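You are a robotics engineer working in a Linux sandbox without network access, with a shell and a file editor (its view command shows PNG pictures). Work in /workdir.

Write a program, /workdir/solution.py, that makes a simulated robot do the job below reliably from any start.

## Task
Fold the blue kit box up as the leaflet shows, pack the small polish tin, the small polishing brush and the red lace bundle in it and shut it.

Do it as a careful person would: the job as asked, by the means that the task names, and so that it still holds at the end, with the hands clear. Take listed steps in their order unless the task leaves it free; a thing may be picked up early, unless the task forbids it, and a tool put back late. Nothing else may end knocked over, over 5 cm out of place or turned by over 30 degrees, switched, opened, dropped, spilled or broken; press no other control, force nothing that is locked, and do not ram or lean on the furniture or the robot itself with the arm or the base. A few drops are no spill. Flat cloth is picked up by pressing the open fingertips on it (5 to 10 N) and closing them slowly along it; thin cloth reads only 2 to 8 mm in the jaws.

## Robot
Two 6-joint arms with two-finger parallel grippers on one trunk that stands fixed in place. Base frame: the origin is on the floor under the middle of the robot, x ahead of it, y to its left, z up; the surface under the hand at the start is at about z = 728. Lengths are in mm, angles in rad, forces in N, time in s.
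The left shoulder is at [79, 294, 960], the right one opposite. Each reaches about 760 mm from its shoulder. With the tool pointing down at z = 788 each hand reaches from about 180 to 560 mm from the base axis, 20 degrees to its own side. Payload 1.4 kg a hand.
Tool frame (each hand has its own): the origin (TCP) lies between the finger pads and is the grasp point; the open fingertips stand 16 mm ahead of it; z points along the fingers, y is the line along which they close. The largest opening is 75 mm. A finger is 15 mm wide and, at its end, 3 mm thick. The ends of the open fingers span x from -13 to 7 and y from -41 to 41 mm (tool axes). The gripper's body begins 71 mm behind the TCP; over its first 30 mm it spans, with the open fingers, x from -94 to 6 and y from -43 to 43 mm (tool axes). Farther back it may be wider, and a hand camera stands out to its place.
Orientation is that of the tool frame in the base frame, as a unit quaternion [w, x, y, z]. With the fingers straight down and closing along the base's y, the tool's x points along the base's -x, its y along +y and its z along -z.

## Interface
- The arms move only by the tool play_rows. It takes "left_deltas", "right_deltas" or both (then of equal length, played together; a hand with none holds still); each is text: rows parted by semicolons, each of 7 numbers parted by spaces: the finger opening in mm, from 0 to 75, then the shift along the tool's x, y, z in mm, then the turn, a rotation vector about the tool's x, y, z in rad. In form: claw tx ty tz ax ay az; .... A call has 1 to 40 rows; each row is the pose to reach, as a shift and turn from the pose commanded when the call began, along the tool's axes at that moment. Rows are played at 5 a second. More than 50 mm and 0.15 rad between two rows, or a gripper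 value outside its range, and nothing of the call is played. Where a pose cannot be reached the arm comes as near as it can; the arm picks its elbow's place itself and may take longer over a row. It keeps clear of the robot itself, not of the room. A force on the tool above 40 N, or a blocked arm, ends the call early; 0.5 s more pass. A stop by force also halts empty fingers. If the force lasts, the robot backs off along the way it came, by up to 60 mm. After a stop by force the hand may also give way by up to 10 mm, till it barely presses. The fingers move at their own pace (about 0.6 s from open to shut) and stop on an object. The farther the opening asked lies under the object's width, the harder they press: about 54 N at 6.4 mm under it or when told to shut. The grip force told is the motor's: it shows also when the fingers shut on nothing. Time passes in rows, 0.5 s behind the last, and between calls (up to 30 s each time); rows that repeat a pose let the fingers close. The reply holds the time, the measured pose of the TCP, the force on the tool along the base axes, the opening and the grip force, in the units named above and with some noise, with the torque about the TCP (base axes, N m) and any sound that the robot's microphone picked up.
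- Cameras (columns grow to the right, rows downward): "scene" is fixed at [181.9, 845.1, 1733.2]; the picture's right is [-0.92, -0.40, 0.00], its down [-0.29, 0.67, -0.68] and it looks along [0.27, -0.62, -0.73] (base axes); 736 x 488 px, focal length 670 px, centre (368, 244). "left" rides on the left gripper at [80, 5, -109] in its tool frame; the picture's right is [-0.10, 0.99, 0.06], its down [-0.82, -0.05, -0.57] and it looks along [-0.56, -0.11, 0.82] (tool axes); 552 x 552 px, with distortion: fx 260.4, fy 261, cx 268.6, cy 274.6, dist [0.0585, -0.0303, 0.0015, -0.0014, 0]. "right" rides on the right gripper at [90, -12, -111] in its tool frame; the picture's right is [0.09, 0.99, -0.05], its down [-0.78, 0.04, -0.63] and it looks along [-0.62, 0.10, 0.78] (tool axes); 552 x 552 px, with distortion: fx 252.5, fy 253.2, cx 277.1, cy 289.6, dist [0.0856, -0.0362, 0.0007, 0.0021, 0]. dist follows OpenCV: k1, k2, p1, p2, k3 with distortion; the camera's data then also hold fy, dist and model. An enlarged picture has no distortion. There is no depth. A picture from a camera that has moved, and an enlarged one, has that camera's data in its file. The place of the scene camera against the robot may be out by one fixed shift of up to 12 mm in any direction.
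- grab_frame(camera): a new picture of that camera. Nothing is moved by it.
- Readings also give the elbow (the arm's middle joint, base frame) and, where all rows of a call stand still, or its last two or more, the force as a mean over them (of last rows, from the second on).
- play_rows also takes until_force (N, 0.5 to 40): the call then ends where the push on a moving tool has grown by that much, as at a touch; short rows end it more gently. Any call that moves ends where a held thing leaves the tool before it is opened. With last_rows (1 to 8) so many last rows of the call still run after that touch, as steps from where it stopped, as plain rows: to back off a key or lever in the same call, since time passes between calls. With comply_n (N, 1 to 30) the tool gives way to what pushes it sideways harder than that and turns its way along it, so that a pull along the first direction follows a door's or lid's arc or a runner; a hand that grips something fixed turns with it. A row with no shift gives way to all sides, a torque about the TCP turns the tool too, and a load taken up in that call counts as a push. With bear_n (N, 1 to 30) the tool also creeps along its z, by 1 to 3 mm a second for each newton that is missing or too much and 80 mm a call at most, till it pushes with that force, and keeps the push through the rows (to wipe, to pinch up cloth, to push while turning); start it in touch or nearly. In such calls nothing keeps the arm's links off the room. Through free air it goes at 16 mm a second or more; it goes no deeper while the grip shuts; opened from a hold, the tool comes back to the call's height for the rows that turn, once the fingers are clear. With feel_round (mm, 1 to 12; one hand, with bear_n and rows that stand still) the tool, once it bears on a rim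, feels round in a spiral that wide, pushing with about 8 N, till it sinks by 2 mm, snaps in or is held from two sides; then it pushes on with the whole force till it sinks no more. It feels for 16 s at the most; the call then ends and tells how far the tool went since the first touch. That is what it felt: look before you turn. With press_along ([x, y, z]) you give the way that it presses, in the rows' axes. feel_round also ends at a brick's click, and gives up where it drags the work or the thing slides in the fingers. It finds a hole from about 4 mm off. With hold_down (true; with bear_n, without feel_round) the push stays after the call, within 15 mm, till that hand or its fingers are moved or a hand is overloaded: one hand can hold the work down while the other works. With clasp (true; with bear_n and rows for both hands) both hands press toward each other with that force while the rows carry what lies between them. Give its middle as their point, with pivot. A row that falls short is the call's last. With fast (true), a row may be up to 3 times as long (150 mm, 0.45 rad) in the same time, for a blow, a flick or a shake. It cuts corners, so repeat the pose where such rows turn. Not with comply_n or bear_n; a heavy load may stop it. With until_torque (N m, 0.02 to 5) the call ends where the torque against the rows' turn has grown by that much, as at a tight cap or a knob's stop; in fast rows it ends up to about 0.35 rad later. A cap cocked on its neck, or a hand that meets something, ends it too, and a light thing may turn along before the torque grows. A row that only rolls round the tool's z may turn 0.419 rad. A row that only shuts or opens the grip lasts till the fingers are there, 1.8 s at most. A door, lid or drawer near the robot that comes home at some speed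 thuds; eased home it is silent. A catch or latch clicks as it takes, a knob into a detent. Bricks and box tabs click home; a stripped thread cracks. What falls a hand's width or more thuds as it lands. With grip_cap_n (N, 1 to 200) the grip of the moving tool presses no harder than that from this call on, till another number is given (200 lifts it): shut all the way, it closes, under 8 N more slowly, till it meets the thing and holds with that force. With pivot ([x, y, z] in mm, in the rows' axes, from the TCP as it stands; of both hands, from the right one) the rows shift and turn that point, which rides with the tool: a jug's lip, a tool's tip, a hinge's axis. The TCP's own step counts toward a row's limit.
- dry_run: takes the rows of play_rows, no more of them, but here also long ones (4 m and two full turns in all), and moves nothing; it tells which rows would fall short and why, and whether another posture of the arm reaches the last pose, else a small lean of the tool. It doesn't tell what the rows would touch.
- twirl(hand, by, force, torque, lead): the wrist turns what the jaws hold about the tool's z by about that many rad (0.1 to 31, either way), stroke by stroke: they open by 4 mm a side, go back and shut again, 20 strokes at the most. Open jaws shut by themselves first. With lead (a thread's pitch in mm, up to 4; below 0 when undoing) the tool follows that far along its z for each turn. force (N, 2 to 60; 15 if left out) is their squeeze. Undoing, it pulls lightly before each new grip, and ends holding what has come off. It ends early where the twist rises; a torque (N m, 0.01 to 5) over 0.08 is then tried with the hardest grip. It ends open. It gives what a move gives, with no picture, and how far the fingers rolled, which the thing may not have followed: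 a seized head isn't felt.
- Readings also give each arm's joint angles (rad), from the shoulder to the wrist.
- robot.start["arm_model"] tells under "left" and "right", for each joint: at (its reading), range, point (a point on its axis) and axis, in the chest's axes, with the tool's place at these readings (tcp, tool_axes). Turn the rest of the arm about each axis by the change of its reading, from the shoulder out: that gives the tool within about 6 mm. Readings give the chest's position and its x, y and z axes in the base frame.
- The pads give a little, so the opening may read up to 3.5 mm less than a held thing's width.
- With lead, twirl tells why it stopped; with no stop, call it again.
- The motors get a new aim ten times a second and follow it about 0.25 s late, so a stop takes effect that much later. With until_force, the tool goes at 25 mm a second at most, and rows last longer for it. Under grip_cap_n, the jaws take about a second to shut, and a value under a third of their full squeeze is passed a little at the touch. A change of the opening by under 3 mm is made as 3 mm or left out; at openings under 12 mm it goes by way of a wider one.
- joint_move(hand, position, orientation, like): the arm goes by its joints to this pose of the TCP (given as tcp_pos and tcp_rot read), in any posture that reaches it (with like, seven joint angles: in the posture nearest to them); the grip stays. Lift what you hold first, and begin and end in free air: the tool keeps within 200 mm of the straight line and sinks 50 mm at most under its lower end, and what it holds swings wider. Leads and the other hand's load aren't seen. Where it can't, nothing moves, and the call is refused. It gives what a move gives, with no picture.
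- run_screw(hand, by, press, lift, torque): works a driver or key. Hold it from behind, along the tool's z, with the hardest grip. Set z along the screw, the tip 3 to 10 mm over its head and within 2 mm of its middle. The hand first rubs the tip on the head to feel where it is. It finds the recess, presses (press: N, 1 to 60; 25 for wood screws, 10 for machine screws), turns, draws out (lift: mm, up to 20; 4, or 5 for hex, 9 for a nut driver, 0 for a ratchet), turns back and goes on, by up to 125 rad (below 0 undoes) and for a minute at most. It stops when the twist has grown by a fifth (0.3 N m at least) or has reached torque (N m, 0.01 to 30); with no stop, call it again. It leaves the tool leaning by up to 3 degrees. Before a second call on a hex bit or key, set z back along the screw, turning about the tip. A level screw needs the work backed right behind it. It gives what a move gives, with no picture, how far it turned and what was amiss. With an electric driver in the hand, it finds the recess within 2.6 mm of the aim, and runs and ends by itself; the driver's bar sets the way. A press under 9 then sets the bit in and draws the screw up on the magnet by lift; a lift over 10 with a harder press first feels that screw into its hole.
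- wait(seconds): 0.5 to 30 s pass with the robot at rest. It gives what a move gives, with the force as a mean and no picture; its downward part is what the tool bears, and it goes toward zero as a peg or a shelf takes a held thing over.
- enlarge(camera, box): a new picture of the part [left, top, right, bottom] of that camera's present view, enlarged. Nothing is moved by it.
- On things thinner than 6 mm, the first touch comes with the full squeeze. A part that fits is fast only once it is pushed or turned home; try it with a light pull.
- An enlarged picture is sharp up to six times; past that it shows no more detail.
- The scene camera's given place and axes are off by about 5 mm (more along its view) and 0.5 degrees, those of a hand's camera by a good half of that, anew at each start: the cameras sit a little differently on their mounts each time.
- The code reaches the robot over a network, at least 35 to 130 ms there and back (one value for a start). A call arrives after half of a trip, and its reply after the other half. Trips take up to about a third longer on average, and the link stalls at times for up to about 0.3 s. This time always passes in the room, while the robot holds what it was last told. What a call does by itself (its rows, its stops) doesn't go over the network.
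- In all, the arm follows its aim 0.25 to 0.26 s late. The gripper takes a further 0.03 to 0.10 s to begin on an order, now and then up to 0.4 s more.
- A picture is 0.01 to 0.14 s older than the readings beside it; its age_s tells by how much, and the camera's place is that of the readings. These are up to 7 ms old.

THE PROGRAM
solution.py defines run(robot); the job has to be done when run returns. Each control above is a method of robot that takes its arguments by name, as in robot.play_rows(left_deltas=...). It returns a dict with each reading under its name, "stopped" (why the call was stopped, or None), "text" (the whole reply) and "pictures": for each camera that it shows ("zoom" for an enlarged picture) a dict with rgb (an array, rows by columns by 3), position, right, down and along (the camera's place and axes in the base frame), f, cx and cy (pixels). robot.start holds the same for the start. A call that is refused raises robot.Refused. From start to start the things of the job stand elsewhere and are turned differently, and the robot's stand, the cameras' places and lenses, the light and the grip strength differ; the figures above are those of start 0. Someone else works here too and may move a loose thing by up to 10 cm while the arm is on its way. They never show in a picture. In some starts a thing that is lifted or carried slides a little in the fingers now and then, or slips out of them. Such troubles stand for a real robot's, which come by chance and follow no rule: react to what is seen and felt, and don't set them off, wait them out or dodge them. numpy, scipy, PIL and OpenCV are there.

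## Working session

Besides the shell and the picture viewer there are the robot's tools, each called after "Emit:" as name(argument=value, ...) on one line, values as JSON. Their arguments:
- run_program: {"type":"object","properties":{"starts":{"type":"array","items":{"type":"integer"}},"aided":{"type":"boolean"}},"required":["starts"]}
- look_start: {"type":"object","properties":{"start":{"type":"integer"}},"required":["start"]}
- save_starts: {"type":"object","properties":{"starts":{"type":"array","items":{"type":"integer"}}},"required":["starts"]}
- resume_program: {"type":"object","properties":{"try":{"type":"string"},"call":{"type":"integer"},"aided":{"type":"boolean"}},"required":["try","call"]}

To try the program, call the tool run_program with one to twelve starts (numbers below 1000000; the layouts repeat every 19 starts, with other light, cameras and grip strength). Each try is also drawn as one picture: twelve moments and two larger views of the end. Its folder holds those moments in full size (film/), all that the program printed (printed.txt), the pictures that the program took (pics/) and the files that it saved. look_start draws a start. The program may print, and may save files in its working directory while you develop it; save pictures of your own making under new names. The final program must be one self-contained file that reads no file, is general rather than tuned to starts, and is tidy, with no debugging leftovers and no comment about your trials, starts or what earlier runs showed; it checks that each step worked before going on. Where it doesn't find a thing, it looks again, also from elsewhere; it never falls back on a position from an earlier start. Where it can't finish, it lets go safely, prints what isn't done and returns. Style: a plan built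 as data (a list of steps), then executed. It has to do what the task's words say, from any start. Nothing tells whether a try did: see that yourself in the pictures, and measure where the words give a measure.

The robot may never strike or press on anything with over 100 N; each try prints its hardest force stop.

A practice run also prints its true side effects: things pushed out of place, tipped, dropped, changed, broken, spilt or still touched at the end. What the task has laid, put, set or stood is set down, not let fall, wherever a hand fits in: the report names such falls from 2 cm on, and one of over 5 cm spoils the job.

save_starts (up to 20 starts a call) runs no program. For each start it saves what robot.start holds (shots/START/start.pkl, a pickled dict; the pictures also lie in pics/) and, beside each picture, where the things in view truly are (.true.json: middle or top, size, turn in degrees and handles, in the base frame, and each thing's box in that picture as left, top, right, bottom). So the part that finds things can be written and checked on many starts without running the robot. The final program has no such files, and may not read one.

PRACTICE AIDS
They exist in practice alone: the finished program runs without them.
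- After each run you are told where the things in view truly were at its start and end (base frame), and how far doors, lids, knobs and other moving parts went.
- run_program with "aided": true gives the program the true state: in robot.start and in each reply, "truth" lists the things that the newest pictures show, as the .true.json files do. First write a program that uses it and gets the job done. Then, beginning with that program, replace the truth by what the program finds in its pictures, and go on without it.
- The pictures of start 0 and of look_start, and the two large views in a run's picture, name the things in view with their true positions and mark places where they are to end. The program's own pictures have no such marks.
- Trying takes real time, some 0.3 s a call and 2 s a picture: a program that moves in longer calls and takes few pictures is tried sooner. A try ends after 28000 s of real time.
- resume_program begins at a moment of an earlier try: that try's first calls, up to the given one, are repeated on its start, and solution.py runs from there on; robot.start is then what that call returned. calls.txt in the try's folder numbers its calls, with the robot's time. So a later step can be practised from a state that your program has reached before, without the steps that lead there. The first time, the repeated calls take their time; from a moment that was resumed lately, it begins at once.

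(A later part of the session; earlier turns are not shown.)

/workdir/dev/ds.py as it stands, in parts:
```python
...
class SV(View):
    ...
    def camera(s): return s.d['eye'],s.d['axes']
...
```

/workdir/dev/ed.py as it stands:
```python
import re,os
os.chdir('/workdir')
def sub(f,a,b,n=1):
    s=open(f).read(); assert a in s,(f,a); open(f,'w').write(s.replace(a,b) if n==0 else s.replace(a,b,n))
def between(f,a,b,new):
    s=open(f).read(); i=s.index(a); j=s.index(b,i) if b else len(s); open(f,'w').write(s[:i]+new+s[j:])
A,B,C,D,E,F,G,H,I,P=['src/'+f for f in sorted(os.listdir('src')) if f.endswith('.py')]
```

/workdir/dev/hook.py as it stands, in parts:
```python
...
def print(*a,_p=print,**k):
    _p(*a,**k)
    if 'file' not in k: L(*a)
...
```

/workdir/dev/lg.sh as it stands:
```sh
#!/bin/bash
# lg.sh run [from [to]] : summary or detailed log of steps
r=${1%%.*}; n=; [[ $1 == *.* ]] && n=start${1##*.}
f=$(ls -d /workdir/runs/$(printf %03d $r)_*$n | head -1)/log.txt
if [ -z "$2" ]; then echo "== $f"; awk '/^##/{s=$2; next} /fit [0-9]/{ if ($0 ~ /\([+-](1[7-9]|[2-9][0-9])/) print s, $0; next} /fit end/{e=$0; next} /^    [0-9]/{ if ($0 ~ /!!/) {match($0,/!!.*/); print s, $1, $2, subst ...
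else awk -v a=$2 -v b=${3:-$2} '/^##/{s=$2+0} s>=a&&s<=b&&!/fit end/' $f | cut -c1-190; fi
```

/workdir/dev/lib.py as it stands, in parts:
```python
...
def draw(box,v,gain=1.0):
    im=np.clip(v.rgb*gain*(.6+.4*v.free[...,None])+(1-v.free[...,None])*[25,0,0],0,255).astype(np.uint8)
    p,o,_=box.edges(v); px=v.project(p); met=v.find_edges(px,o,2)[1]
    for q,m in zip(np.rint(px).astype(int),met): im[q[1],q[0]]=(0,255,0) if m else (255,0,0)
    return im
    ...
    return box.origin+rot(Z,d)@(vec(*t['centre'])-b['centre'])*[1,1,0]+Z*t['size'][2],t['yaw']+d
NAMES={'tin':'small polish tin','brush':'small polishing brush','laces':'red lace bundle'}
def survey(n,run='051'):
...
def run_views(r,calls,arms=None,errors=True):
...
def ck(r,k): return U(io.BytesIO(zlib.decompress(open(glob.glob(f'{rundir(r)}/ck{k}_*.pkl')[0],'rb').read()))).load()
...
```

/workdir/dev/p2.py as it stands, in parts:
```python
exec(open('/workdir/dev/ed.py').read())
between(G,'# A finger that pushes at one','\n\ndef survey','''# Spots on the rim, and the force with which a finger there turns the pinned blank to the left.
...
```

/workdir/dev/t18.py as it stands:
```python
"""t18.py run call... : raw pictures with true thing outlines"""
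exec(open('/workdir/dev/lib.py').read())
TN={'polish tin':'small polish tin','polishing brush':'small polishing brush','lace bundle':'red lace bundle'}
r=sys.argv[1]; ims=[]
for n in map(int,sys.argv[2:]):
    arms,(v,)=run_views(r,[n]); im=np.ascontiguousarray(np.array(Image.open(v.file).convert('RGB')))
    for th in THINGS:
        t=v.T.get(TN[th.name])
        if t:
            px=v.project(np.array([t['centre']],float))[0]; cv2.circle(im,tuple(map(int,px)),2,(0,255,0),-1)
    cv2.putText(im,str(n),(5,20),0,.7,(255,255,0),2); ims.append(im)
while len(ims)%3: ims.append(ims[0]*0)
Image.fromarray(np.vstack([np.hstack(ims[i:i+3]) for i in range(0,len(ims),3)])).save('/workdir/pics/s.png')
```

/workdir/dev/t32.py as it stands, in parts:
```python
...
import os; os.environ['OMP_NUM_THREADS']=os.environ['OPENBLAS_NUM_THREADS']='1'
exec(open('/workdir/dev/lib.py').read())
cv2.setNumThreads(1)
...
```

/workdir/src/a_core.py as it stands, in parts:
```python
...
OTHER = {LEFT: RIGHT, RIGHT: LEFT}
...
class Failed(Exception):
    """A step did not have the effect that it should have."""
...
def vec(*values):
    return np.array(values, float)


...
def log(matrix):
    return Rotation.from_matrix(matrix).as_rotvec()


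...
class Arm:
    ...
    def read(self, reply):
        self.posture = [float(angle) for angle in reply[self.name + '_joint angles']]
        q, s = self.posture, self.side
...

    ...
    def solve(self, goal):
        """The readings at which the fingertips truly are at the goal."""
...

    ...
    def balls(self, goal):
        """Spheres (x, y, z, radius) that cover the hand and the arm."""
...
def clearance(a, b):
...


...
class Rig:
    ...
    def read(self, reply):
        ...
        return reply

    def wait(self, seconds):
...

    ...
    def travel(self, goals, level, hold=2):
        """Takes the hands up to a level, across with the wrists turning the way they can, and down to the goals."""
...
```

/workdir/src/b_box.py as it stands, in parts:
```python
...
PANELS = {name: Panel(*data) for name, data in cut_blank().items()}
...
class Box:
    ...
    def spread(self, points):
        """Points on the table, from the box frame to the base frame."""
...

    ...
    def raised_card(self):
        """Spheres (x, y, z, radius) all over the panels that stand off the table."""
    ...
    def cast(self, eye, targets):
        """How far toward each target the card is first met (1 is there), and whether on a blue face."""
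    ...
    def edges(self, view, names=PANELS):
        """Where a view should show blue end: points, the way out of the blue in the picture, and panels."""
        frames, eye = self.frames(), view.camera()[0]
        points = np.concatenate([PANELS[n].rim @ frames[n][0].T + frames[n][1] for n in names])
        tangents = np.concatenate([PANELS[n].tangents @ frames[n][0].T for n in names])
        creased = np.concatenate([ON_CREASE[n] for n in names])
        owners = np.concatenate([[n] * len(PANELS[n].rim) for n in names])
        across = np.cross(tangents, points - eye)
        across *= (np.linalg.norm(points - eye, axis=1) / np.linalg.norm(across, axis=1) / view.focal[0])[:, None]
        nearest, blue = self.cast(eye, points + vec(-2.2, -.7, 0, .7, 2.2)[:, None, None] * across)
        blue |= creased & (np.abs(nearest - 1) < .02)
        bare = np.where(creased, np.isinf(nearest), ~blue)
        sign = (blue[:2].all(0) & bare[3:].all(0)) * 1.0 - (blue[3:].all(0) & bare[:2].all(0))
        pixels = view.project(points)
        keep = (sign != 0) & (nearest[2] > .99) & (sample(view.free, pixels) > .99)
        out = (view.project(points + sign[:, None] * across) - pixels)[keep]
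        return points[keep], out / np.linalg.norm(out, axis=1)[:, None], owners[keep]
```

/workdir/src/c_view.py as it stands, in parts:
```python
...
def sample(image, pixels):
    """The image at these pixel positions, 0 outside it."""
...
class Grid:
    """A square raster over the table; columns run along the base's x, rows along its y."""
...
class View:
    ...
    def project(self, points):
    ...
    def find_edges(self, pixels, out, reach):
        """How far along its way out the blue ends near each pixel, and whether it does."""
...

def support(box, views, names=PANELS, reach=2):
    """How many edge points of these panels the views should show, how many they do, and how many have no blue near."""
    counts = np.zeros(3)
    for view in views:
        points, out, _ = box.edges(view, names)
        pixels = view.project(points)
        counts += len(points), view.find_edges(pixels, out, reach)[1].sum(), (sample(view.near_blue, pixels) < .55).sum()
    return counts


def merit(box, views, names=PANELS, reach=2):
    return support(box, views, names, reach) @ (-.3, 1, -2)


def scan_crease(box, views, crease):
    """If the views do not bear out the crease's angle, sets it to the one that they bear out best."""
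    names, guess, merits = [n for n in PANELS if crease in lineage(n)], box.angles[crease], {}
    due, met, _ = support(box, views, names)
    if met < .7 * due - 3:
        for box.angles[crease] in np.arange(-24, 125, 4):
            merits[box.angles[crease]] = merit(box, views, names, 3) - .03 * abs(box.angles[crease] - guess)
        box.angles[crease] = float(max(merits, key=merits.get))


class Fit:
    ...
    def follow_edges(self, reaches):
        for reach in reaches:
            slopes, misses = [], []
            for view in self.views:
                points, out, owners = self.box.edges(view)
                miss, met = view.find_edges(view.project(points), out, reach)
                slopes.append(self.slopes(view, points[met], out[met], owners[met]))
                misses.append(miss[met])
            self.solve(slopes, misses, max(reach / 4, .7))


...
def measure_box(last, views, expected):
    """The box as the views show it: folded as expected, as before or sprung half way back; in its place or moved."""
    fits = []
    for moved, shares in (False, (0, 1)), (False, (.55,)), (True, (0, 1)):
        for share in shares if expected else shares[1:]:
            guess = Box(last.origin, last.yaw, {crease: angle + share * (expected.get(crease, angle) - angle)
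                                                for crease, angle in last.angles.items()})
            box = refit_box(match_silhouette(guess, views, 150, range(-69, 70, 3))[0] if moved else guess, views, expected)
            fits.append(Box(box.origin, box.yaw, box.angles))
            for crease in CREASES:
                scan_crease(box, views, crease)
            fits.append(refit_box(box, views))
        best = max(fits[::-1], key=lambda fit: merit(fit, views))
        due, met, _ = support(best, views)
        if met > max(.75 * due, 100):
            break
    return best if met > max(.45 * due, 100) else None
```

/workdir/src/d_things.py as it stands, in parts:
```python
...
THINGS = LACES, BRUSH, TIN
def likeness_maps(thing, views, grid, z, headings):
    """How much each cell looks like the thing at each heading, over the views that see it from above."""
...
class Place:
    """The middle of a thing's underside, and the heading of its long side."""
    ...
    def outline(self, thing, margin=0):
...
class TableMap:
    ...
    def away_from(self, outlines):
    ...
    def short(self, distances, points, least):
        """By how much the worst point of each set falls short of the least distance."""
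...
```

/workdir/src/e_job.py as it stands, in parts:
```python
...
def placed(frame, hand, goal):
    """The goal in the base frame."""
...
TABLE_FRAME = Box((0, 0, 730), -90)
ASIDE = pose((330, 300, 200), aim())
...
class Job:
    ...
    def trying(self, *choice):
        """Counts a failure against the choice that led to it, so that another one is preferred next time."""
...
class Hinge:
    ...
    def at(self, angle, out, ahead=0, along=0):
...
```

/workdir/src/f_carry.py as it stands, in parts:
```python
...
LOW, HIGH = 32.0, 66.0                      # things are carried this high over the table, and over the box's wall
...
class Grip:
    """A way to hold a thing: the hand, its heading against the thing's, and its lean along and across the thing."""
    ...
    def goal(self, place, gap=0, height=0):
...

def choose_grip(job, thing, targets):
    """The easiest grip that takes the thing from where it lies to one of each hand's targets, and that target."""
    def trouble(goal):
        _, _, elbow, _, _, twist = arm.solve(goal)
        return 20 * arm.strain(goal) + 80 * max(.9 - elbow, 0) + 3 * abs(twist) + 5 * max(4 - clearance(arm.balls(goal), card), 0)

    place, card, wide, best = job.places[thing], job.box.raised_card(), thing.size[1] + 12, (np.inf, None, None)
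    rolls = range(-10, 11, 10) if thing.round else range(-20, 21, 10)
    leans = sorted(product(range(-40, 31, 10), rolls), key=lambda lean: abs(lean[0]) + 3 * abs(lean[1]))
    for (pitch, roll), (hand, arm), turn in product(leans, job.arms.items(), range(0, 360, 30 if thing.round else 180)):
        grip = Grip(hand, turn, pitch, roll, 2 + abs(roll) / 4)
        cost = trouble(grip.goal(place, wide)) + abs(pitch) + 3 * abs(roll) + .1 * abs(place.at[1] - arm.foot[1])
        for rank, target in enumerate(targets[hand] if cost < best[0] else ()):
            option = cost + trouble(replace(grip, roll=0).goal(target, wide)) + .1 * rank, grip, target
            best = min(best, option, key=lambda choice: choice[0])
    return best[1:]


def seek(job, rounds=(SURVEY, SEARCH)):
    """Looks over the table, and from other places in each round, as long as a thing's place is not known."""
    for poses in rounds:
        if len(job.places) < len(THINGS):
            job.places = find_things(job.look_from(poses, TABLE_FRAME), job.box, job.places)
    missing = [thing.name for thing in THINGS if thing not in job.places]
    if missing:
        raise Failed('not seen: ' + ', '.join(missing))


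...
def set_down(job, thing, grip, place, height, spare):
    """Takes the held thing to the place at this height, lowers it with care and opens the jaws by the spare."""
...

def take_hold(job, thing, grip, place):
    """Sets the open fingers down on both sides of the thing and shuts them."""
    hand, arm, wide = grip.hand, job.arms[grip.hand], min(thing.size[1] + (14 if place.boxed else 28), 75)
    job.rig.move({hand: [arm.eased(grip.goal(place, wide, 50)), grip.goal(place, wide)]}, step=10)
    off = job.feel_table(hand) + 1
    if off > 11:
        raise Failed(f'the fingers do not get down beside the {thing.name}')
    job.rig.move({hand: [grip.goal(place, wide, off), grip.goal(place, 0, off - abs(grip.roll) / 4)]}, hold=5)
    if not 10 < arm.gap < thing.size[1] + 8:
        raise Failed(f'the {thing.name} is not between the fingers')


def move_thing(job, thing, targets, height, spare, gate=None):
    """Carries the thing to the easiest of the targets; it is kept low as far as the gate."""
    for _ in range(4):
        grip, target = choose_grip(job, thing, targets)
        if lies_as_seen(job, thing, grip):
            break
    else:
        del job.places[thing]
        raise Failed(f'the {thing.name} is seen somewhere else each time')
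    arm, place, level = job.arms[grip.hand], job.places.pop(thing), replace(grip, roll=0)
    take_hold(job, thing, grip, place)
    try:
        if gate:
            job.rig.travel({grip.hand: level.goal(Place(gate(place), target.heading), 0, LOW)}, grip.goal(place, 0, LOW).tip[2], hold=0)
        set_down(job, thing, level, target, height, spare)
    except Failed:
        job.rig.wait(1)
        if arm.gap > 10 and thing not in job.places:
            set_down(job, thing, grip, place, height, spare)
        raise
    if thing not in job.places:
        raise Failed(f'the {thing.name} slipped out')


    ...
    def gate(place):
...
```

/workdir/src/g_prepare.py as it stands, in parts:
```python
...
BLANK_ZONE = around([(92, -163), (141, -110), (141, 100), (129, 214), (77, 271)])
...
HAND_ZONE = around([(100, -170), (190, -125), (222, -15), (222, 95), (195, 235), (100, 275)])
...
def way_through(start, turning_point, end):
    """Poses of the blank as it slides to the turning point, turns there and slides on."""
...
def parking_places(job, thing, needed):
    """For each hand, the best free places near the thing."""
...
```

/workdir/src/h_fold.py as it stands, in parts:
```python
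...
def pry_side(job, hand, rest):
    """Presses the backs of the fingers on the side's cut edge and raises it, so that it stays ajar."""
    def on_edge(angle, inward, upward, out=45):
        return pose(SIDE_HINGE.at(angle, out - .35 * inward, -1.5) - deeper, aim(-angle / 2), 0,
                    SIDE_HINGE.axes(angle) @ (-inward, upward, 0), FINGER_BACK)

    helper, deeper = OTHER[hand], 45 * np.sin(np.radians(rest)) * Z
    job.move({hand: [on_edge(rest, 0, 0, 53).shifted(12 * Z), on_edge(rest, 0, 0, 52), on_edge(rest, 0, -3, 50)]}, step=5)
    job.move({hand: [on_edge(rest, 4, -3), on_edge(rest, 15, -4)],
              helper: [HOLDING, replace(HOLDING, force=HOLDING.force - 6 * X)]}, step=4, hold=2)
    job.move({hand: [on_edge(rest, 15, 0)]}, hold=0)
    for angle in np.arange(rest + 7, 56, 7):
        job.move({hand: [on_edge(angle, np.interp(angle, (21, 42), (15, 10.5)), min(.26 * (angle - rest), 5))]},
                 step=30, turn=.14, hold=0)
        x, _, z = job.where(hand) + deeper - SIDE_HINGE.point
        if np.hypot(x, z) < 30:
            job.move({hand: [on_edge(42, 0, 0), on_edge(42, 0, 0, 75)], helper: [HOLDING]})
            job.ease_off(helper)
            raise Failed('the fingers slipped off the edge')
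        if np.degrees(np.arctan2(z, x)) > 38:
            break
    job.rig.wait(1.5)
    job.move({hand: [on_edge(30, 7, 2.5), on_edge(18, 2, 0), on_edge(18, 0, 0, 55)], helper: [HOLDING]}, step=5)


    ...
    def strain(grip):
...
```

```bash
cd /workdir; cat > dev/p3.py <<'E'
exec(open('/workdir/dev/ed.py').read())
sub(B,'''"""Where a view should show blue end: points, the way out of the blue in the picture, and panels."""''','''"""Where a view should show blue end: points, the way out of the blue, panels, and whether no card lies beyond."""''')
sub(B,'''        out = (view.project(points + sign[:, None] * across) - pixels)[keep]
        return points[keep], out / np.linalg.norm(out, axis=1)[:, None], owners[keep]''','''        points, across = points[keep], (sign[:, None] * across)[keep]
        out = view.project(points + across) - pixels[keep]
        return points, out / np.linalg.norm(out, axis=1)[:, None], owners[keep], np.isinf(self.cast(eye, points + 7 * across)[0])''')
between(C,'def support(','def scan_crease','''def support(box, views, names=PANELS, reach=2):
    """Counts the edge points of these panels: due, seen, missed on the silhouette, and without any blue near."""
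    counts = np.zeros(4)
    for view in views:
        points, out, _, outermost = box.edges(view, names)
        pixels = view.project(points)
        met = view.find_edges(pixels, out, reach)[1]
        counts += len(points), met.sum(), (outermost & ~met).sum(), (sample(view.near_blue, pixels) < .55).sum()
    return counts


def merit(box, views, names=PANELS, reach=2):
    return support(box, views, names, reach) @ (-.1, .8, -.5, -2)


''')
sub(C,'due, met, _ = support(box, views, names)','due, met = support(box, views, names)[:2]')
sub(C,'due, met, _ = support(best, views)','due, met = support(best, views)[:2]')
sub(C,'points, out, owners = self.box.edges(view)','points, out, owners, _ = self.box.edges(view)')
sub('dev/lib.py','p,o,_=box.edges(v)','p,o,*_=box.edges(v)')
sub(H,'np.interp(angle, (21, 42), (15, 10.5))','np.interp(angle, (28, 42), (15, 13.5))')
sub(H,'np.degrees(np.arctan2(z, x)) > 38','np.degrees(np.arctan2(z, x)) > 36')
E
python3 dev/p3.py; cd dev; (python3 t32.py 69 74 > t32.out 2>&1 &); cat > t33.py <<'E'
"""close looks (single views) of logged runs: true score, best false, elevation"""
exec(open('/workdir/dev/lib.py').read())
import re
TN={'polish tin':'small polish tin','polishing brush':'small polishing brush','lace bundle':'red lace bundle'}
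rows=[]
for R in sys.argv[1:]:
  for d in sorted(glob.glob(f'/workdir/runs/{int(R):03d}_*')):
    r=R+'.'+d.split('start')[-1]; Ls=open(d+'/log.txt').read().split('\n')
    for a,b in zip(Ls,Ls[1:]):
        m=re.match(r'  find (\w+ \w+) 1 ',b)
        if not m: continue
        n=int(a.split()[0])+1; th=[t for t in THINGS if t.name==m[1]][0]; arms,(v,)=run_views(r,[n]); t=v.seen.get(TN[th.name])
        if not t: continue
        z=v.box.origin[2]; xy=vec(*t['centre'][:2]); grid=Grid(xy,125,3); H=np.arange(0,180,180 if th.round else 10)
        top=likeness_maps(th,[v],grid,z,H).max(0); dd=np.linalg.norm(grid.xy-xy,axis=-1); e=v.camera()[0]
        rows.append((th.name,top[dd<22].max(),top[dd>30].max(),np.degrees(np.arcsin((e[2]-z)/np.linalg.norm(e-vec(*xy,z)))),r,n))
for x in sorted(rows): print('%s %.2f %.2f el%.0f %s %d'%x,end=' | ')
E
python3 t33.py 69 73 74 | sed 's/polishing brush/B/g; s/polish tin/T/g; s/lace bundle/L/g'
```

```text
L 0.13 0.01 el37 74.40 20 | L 0.42 0.00 el48 74.40 22 | L 0.47 0.00 el65 69.48 468 | L 0.49 0.05 el65 69.48 20 | L 0.50 0.00 el68 69.51 494 | L 0.51 0.03 el68 74.65 20 | L 0.51 0.01 el66 74.65 438 | L 0.51 0.01 el59 74.69 490 | L 0.52 0.00 el70 74.61 512 | L 0.52 0.00 el66 69.44 399 | L 0.52 0.01 el65 69.49 445 | L 0.56 0.03 el57 74.40 502 | L 0.58 0.04 el64 73.56 20 | L 0.58 0.07 el61 69.53 422 | L 0.58 0.02 el57 69.52 473 | L 0.61 0.03 el67 69.55 20 | L 0.61 0.03 el67 69.55 479 | L 0.62 0.08 el60 69.52 20 | L 0.64 0.05 el67 73.52 20 | L 0.65 0.05 el64 74.38 448 | L 0.68 0.07 el64 74.38 20 | L 0.69 0.09 el59 74.41 545 | L 0.72 0.10 el67 74.70 464 | L 0.80 0.11 el68 74.75 504 | L 0.82 0.10 el65 74.75 22 | L 0.89 0.10 el77 74.75 20 | T 0.06 0.05 el36 74.40 71 | T 0.07 0.04 el36 74.40 41 | T 0.08 0.06 el37 69.53 30 | T 0.10 0.03 el39 69.53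 32 | T 0.11 0.06 el39 74.40 45 | T 0.11 0.07 el39 74.40 43 | T 0.13 0.09 el41 69.53 34 | T 0.14 0.04 el43 74.70 30 | T 0.15 0.07 el42 74.40 73 | T 0.22 0.12 el67 73.56 30 | T 0.26 0.03 el64 74.69 440 | T 0.27 0.04 el51 73.51 30 | T 0.27 0.04 el51 69.51 30 | T 0.28 0.06 el62 74.40 446 | T 0.30 0.02 el67 74.41 495 | T 0.30 0.08 el64 69.55 429 | T 0.31 0.09 el62 74.70 414 | T 0.31 0.05 el63 74.65 388 | T 0.31 0.01 el65 69.49 395 | T 0.31 0.12 el63 74.38 398 | T 0.31 0.17 el65 74.75 454 | T 0.31 0.05 el56 74.75 32 | T 0.32 0.08 el65 69.52 423 | T 0.32 0.06 el67 69.48 378 | T 0.32 0.03 el65 74.61 462 | T 0.32 0.01 el69 69.44 349 | T 0.33 0.02 el66 73.42 30 | T 0.33 0.07 el62 69.51 444 | T 0.33 0.02 el67 69.48 40 | T 0.33 0.09 el66 69.52 40 | T 0.33 0.02 el65 69.55 69 | T 0.34 0.10 el65 69.48 418 | T 0.36 0.04 el65 74.61 30 | T 0.36 0.08 el66 73.52 40 | T 0.38 0.05 el66 69.53 372 | B 0.00 0.02 el57 74.40 473 | B 0.03 0.02 el59 74.40 471 | B 0.15 0.00 el64 74.65 413 | B 0.20 0.01 el65 69.49 420 | B 0.22 0.03 el64 74.40 477 | B 0.26 0.02 el59 74.40 475 | B 0.27 0.01 el65 69.53 20 | B 0.27 0.02 el67 74.69 20 | B 0.30 0.01 el64 74.61 20 | B 0.31 0.01 el66 73.42 20 | B 0.31 0.02 el63 74.75 479 | B 0.31 0.01 el56 69.55 454 | B 0.31 0.02 el65 74.41 520 | B 0.32 0.02 el64 74.69 465 | B 0.32 0.01 el57 69.55 59 | B 0.32 0.02 el60 69.55 30 | B 0.33 0.01 el63 69.53 397 | B 0.33 0.02 el66 74.41 20 | B 0.33 0.01 el66 74.61 487 | B 0.33 0.02 el61 74.70 439 | B 0.33 0.01 el65 73.52 30 | B 0.33 0.01 el62 69.51 20 | B 0.33 0.01 el62 73.51 20 | B 0.33 0.01 el65 69.52 30 | B 0.33 0.01 el69 69.44 374 | B 0.34 0.01 el64 74.70 20 | B 0.35 0.02 el61 69.51 469 | B 0.36 0.03 el64 69.52 448 | B 0.38 0.03 el68 69.48 30 | B 0.41 0.02 el66 69.50 20 | B 0.41 0.02 el66 73.50 20 | B 0.42 0.02 el68 69.48 443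 | B 0.47 0.03 el70 74.38 423 | B 0.51 0.01 el69 74.38 30 | 
```

View /workdir/runs/074_start40/film.png

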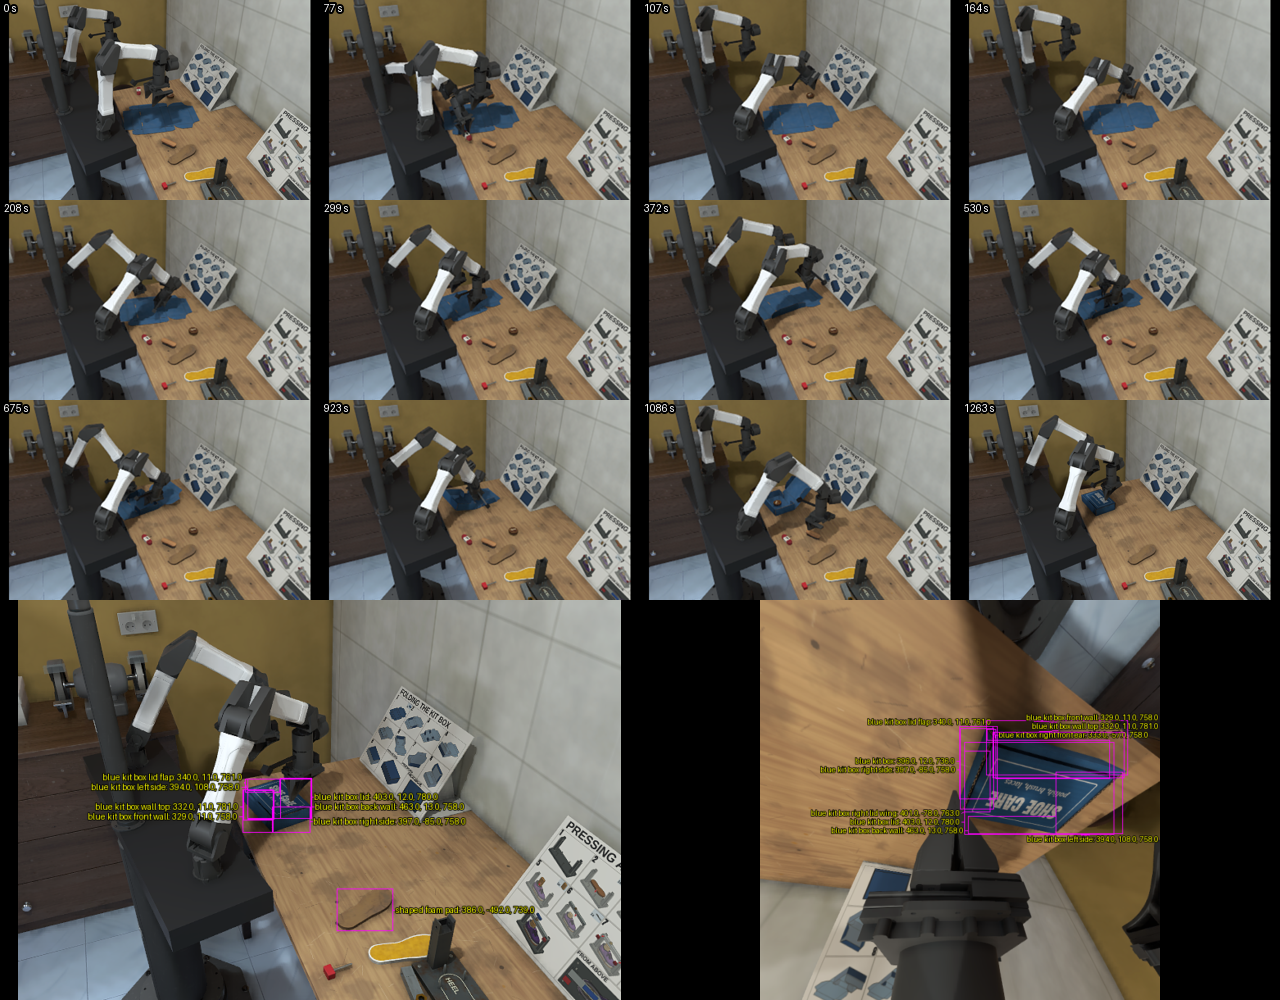

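```bash
cd /workdir/dev; python3 t18.py 74.40 471 473 475; cp ../pics/s.png ../pics/s1.png; python3 t18.py 74.65 413;  python3 -c "
from PIL import Image
import numpy as np
a=np.array(Image.open('../pics/s1.png'))[:330]; b=np.array(Image.open('../pics/s.png'))[:330,:552]
Image.fromarray(np.vstack([a[:,:1104],np.hstack([a[:,1104:],b])])).save('../pics/s.png')"; ./lg.sh 74.40 22 | cut -c1-150 | sed -n 4,20p
```

```text
  fit 469 [394.  12. 734.] -89.4 err [-6.   0.4  1.4] -0.2 fw=89 wt=91(-4) iw=88(+7) bw=41 l=2 f=65 rs=90 rfe=90 rbe=89 rw=96(+6) ls=90 lfe=90 lbe=89 
  find polish tin 4 (array([385. ,  14.4]), -8) ([391.0, 14.0, 747.0], 52.0) [-6.   0.4]
    470 travel  r(405,-35,65 lag -2,4,2 g75.0) l(319,-85,196 lag -1,-1,-2 g0.0)
  find polishing brush 1 None ([421.0, -348.0, 745.0], -67.0) None
    472 travel  r(375,-61,115 lag -2,-1,-3 g75.0) l(319,-85,196 lag -1,-1,-2 g0.0)
  find polishing brush 1 None ([421.0, -348.0, 745.0], -67.0) None
    474 travel  r(434,-64,112 lag -2,2,1 g75.0) l(319,-85,196 lag -1,-1,-2 g0.0)
  find polishing brush 1 (array([ 416., -347.]), 110) ([421.0, -348.0, 745.0], -67.0) [-5.  1.]
    476 travel  r(358,24,65 lag 0,1,2 g75.0) l(319,-85,196 lag -1,-1,-2 g0.0)
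  find polishing brush 1 (array([ 416., -346.]), 112) ([421.0, -348.0, 745.0], -67.0) [-5.  2.]
    478 take_hold  r(358,25,2 lag -1,0,0 g58.0)
    479 feel_tabl  r(358,24,-2 lag -1,1,-6 F 0,0,-2 g58.0)
    480 take_hold  r(358,25,0 lag -1,0,-1 g29.1)
    481 travel  r(171,-14,34 lag 4,2,0 g29.1)
    482 travel  r(51,-1,72 lag 4,3,-1 g29.1)
    483 set_down  r(51,0,56 lag 4,2,-2 g29.1)
    484 set_down  r(51,1,40 lag 4,1,-2 g29.1)
```

View /workdir/pics/s.png

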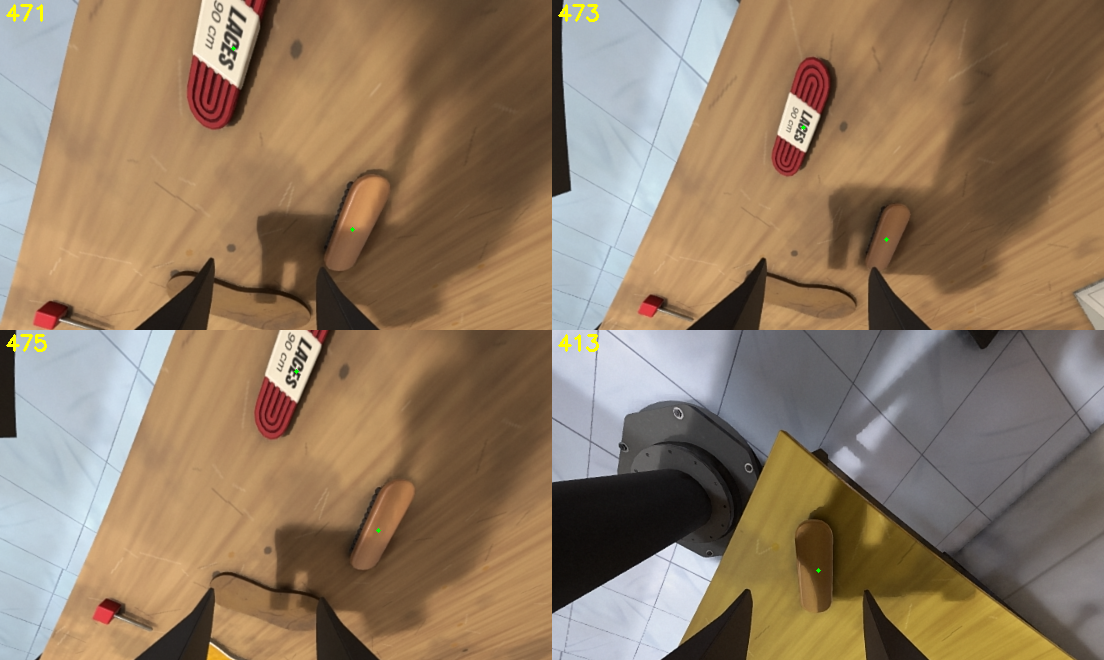

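```bash
cd /workdir/dev; cat t32.out; pgrep -f t32.py; grep -n "outermost" ../src/*.py | head -3; grep -n "weights + " ../src/d_things.py
```

```text
12129
12135
12136
../src/c_view.py:148:        points, out, _, outermost = box.edges(view, names)
../src/c_view.py:151:        counts += len(points), met.sum(), (outermost & ~met).sum(), (sample(view.near_blue, pixels) < .55).sum()
95:    return total / (weights + .1)
```

```bash
cd /workdir; cat > dev/p4.py <<'E'
exec(open('/workdir/dev/ed.py').read())
sub(D,'return total / (weights + .1)','return total / (weights + .008 * len(views))')
between(F,'def choose_grip','def seek','''def choose_grip(job, thing, targets):
    """The easiest grip that takes the thing from where it lies to one of each hand's targets, and that target."""
    def trouble(goal):
        _, _, elbow, _, _, twist = arm.solve(goal)
        room = clearance(arm.balls(goal), obstacles[hand])
        return 20 * arm.strain(goal) + 80 * max(.9 - elbow, 0) + 3 * abs(twist) + 5 * max(4 - room, 0)

    place, wide, best, obstacles = job.places[thing], thing.size[1] + 12, (np.inf, None, None), {}
    for helper, arm in job.arms.items():
        waiting = arm.balls(placed(TABLE_FRAME, helper, ASIDE))
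        obstacles[OTHER[helper]] = np.r_[job.box.raised_card(), waiting + (0, 0, 0, 20), waiting + (0, 0, -65, 20)]
    rolls = range(-10, 11, 10) if thing.round else range(-20, 21, 10)
    leans = sorted(product(range(-40, 31, 10), rolls), key=lambda lean: abs(lean[0]) + 3 * abs(lean[1]))
    for (pitch, roll), (hand, arm), turn in product(leans, job.arms.items(), range(0, 360, 30 if thing.round else 180)):
        grip = Grip(hand, turn, pitch, roll, 2 + abs(roll) / 4)
        cost = (trouble(grip.goal(place, wide)) + abs(pitch) + 3 * abs(roll) + .1 * abs(place.at[1] - arm.foot[1])
                + 25 * job.setbacks[thing, hand])
        for rank, target in enumerate(targets[hand] if cost < best[0] else ()):
            option = cost + trouble(replace(grip, roll=0).goal(target, wide)) + .1 * rank, grip, target
            best = min(best, option, key=lambda choice: choice[0])
    return best[1:]


''')
between(F,'''    take_hold(job, thing, grip, place)
    try:''','''    if thing not in job.places:
        raise Failed(f'the {thing.name} slipped out')''','''    with job.trying(thing, grip.hand):
        take_hold(job, thing, grip, place)
        try:
            if gate:
                waypoint = level.goal(Place(gate(place), target.heading), 0, LOW)
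                job.rig.travel({grip.hand: waypoint}, grip.goal(place, 0, LOW).tip[2], hold=0)
            set_down(job, thing, level, target, height, spare)
        except Failed:
            job.rig.wait(1)
            if arm.gap > 10 and thing not in job.places:
                set_down(job, thing, grip, place, height, spare)
            raise
''')
E
python3 dev/p4.py; cd dev; python3 t33.py 69 73 74 | sed 's/polishing brush/B/g; s/polish tin/T/g; s/lace bundle/L/g' | tr '|' '\n' | awk '$2<0.27 || $3>0.1 || ($1=="L" && $2<0.45)' | tr '\n' '|'; cat t27.py; cat t32.out
```

```text
 L 0.82 0.11 el67 74.70 464 | L 0.92 0.13 el68 74.75 504 | L 0.93 0.11 el65 74.75 22 | L 0.98 0.12 el77 74.75 20 | T 0.22 0.08 el36 74.40 41 | T 0.23 0.06 el43 74.70 30 | T 0.24 0.11 el37 69.53 30 | T 0.24 0.09 el39 69.53 32 | T 0.25 0.10 el36 74.40 71 | T 0.25 0.11 el39 74.40 45 | T 0.26 0.13 el67 73.56 30 | T 0.26 0.11 el42 74.40 73 | T 0.27 0.15 el41 69.53 34 | T 0.27 0.13 el39 74.40 43 | T 0.35 0.11 el62 74.70 414 | T 0.36 0.14 el63 74.38 398 | T 0.36 0.19 el65 74.75 454 | T 0.38 0.14 el66 69.52 40 | T 0.39 0.12 el65 69.48 418 | T 0.41 0.11 el66 73.52 40 | B 0.00 0.02 el57 74.40 473 | B 0.04 0.03 el59 74.40 471 | B 0.17 0.00 el64 74.65 413 | B 0.23 0.02 el65 69.49 420 | B 0.25 0.03 el64 74.40 477 | |exec(open('/workdir/dev/lib.py').read())
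for r in sys.argv[1:]:
    job=ck(r,21); job.places={t:replace(p,boxed=False) for t,p in job.places.items()}
    for th in TIN,BRUSH,LACES:
        t0=time.time(); grip,target=choose_grip(job,th,{h:berths(job,th,h) for h in HANDS}); arm=job.arms[grip.hand]; g0=grip.goal(job.places[th],th.size[1]+12); g1=replace(grip,roll=0).goal(target,th.size[1]+12); card=job.box.raised_card()
        print(r,th.name[-5:],job.places[th].at[:2],grip.hand[0],grip.pitch,grip.roll,'to',(target.at-job.box.origin)@job.box.axes[:,:2],'head %.0f'%wrap(target.heading+grip.turn),'strain %.1f %.1f'%(arm.strain(g0),arm.strain(g1)),'clear %.0f %.0f'%(clearance(arm.balls(g0),card),clearance(arm.balls(g1),card)),'%.1fs'%(time.time()-t0))
        job.places[th]=target
```

```bash
cd /workdir; python3 - <<'E'
exec(open('/workdir/dev/ed.py').read())
sub(F,'if not 10 < arm.gap < thing.size[1] + 8:','if not -14 < arm.gap - thing.size[1] < 8:')
E
cd dev; cat > t34.py <<'E'
exec(open('/workdir/dev/lib.py').read())
for r in sys.argv[1:]:
    job=ck(r,1); job.setbacks=Counter()
    way = way_through(job.box, job.turning_point, job.stations['sides'])
    needed = job.table.away_from([box.spread(BLANK_ZONE) for box in way] + [box.spread(HAND_ZONE) for box in job.stations.values()])
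    for th in THINGS:
        if not job.table.short(needed, job.places[th].outline(th), 3): continue
        t0=time.time(); grip,target=choose_grip(job,th,parking_places(job,th,needed)); arm=job.arms[grip.hand]; g0=grip.goal(job.places[th],th.size[1]+12); g1=replace(grip,roll=0).goal(target,th.size[1]+12)
        print(r,th.name[-5:],job.places[th].at[:2],grip.hand[0],grip.pitch,grip.roll,'to',target.at[:2],'strain %.1f %.1f'%(arm.strain(g0),arm.strain(g1)),'%.1fs'%(time.time()-t0))
        job.places[th]=target
E
python3 t34.py 74.40 69.55; while pgrep -f t32.py >/dev/null; do sleep 5; done; cat t32.out
```

```text
74.40 undle [462. 149.] r -40 0 to [ 402. -344.] strain 0.0 0.0 1.2s
74.40 h tin [610. -13.] r -40 0 to [ 530. -376.] strain 0.0 0.0 1.4s
69.55 undle [ 313. -228.] r 0 0 to [ 314. -248.] strain 0.0 0.0 0.4s
69.55 brush [525. 205.] l -10 0 to [554. 248.] strain 0.0 0.0 0.4s
69.55 h tin [386. 218.] l 0 0 to [290. 248.] strain 0.0 0.0 0.9s
69.44 466 24 f 86->65
69.48 288 15 f 0->108
69.49 513 24 iw 90->25 f 84->65
69.52 116 6 rfe -1->84
69.53 203 10 rfe -13->85
69.53 328 18 wt 91->40 rw 100->115
69.53 347 19 wt 91->43 rw 100->115
69.53 364 20 wt 91->40
69.53 490 24 wt 89->42
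69.55 546 24 ls 90->120
74.40 307 13 ls 81->124
74.65 380 20 iw 88->104
74.65 505 24 iw 90->104
213 683s rs 0.6±0.5 rfe 3.1±14.7 rbe -1.1±1.2 ls -1.0±0.4 lfe 0.9±1.0 lbe -0.4±1.0 bw -0.7±0.8 fw -0.2±1.1 wt -5.3±1.4 iw 6.4±1.4 rw 3.5±4.8 lw -1.9±1.5 l 1.5±1.4 f -0.7±5.3
```

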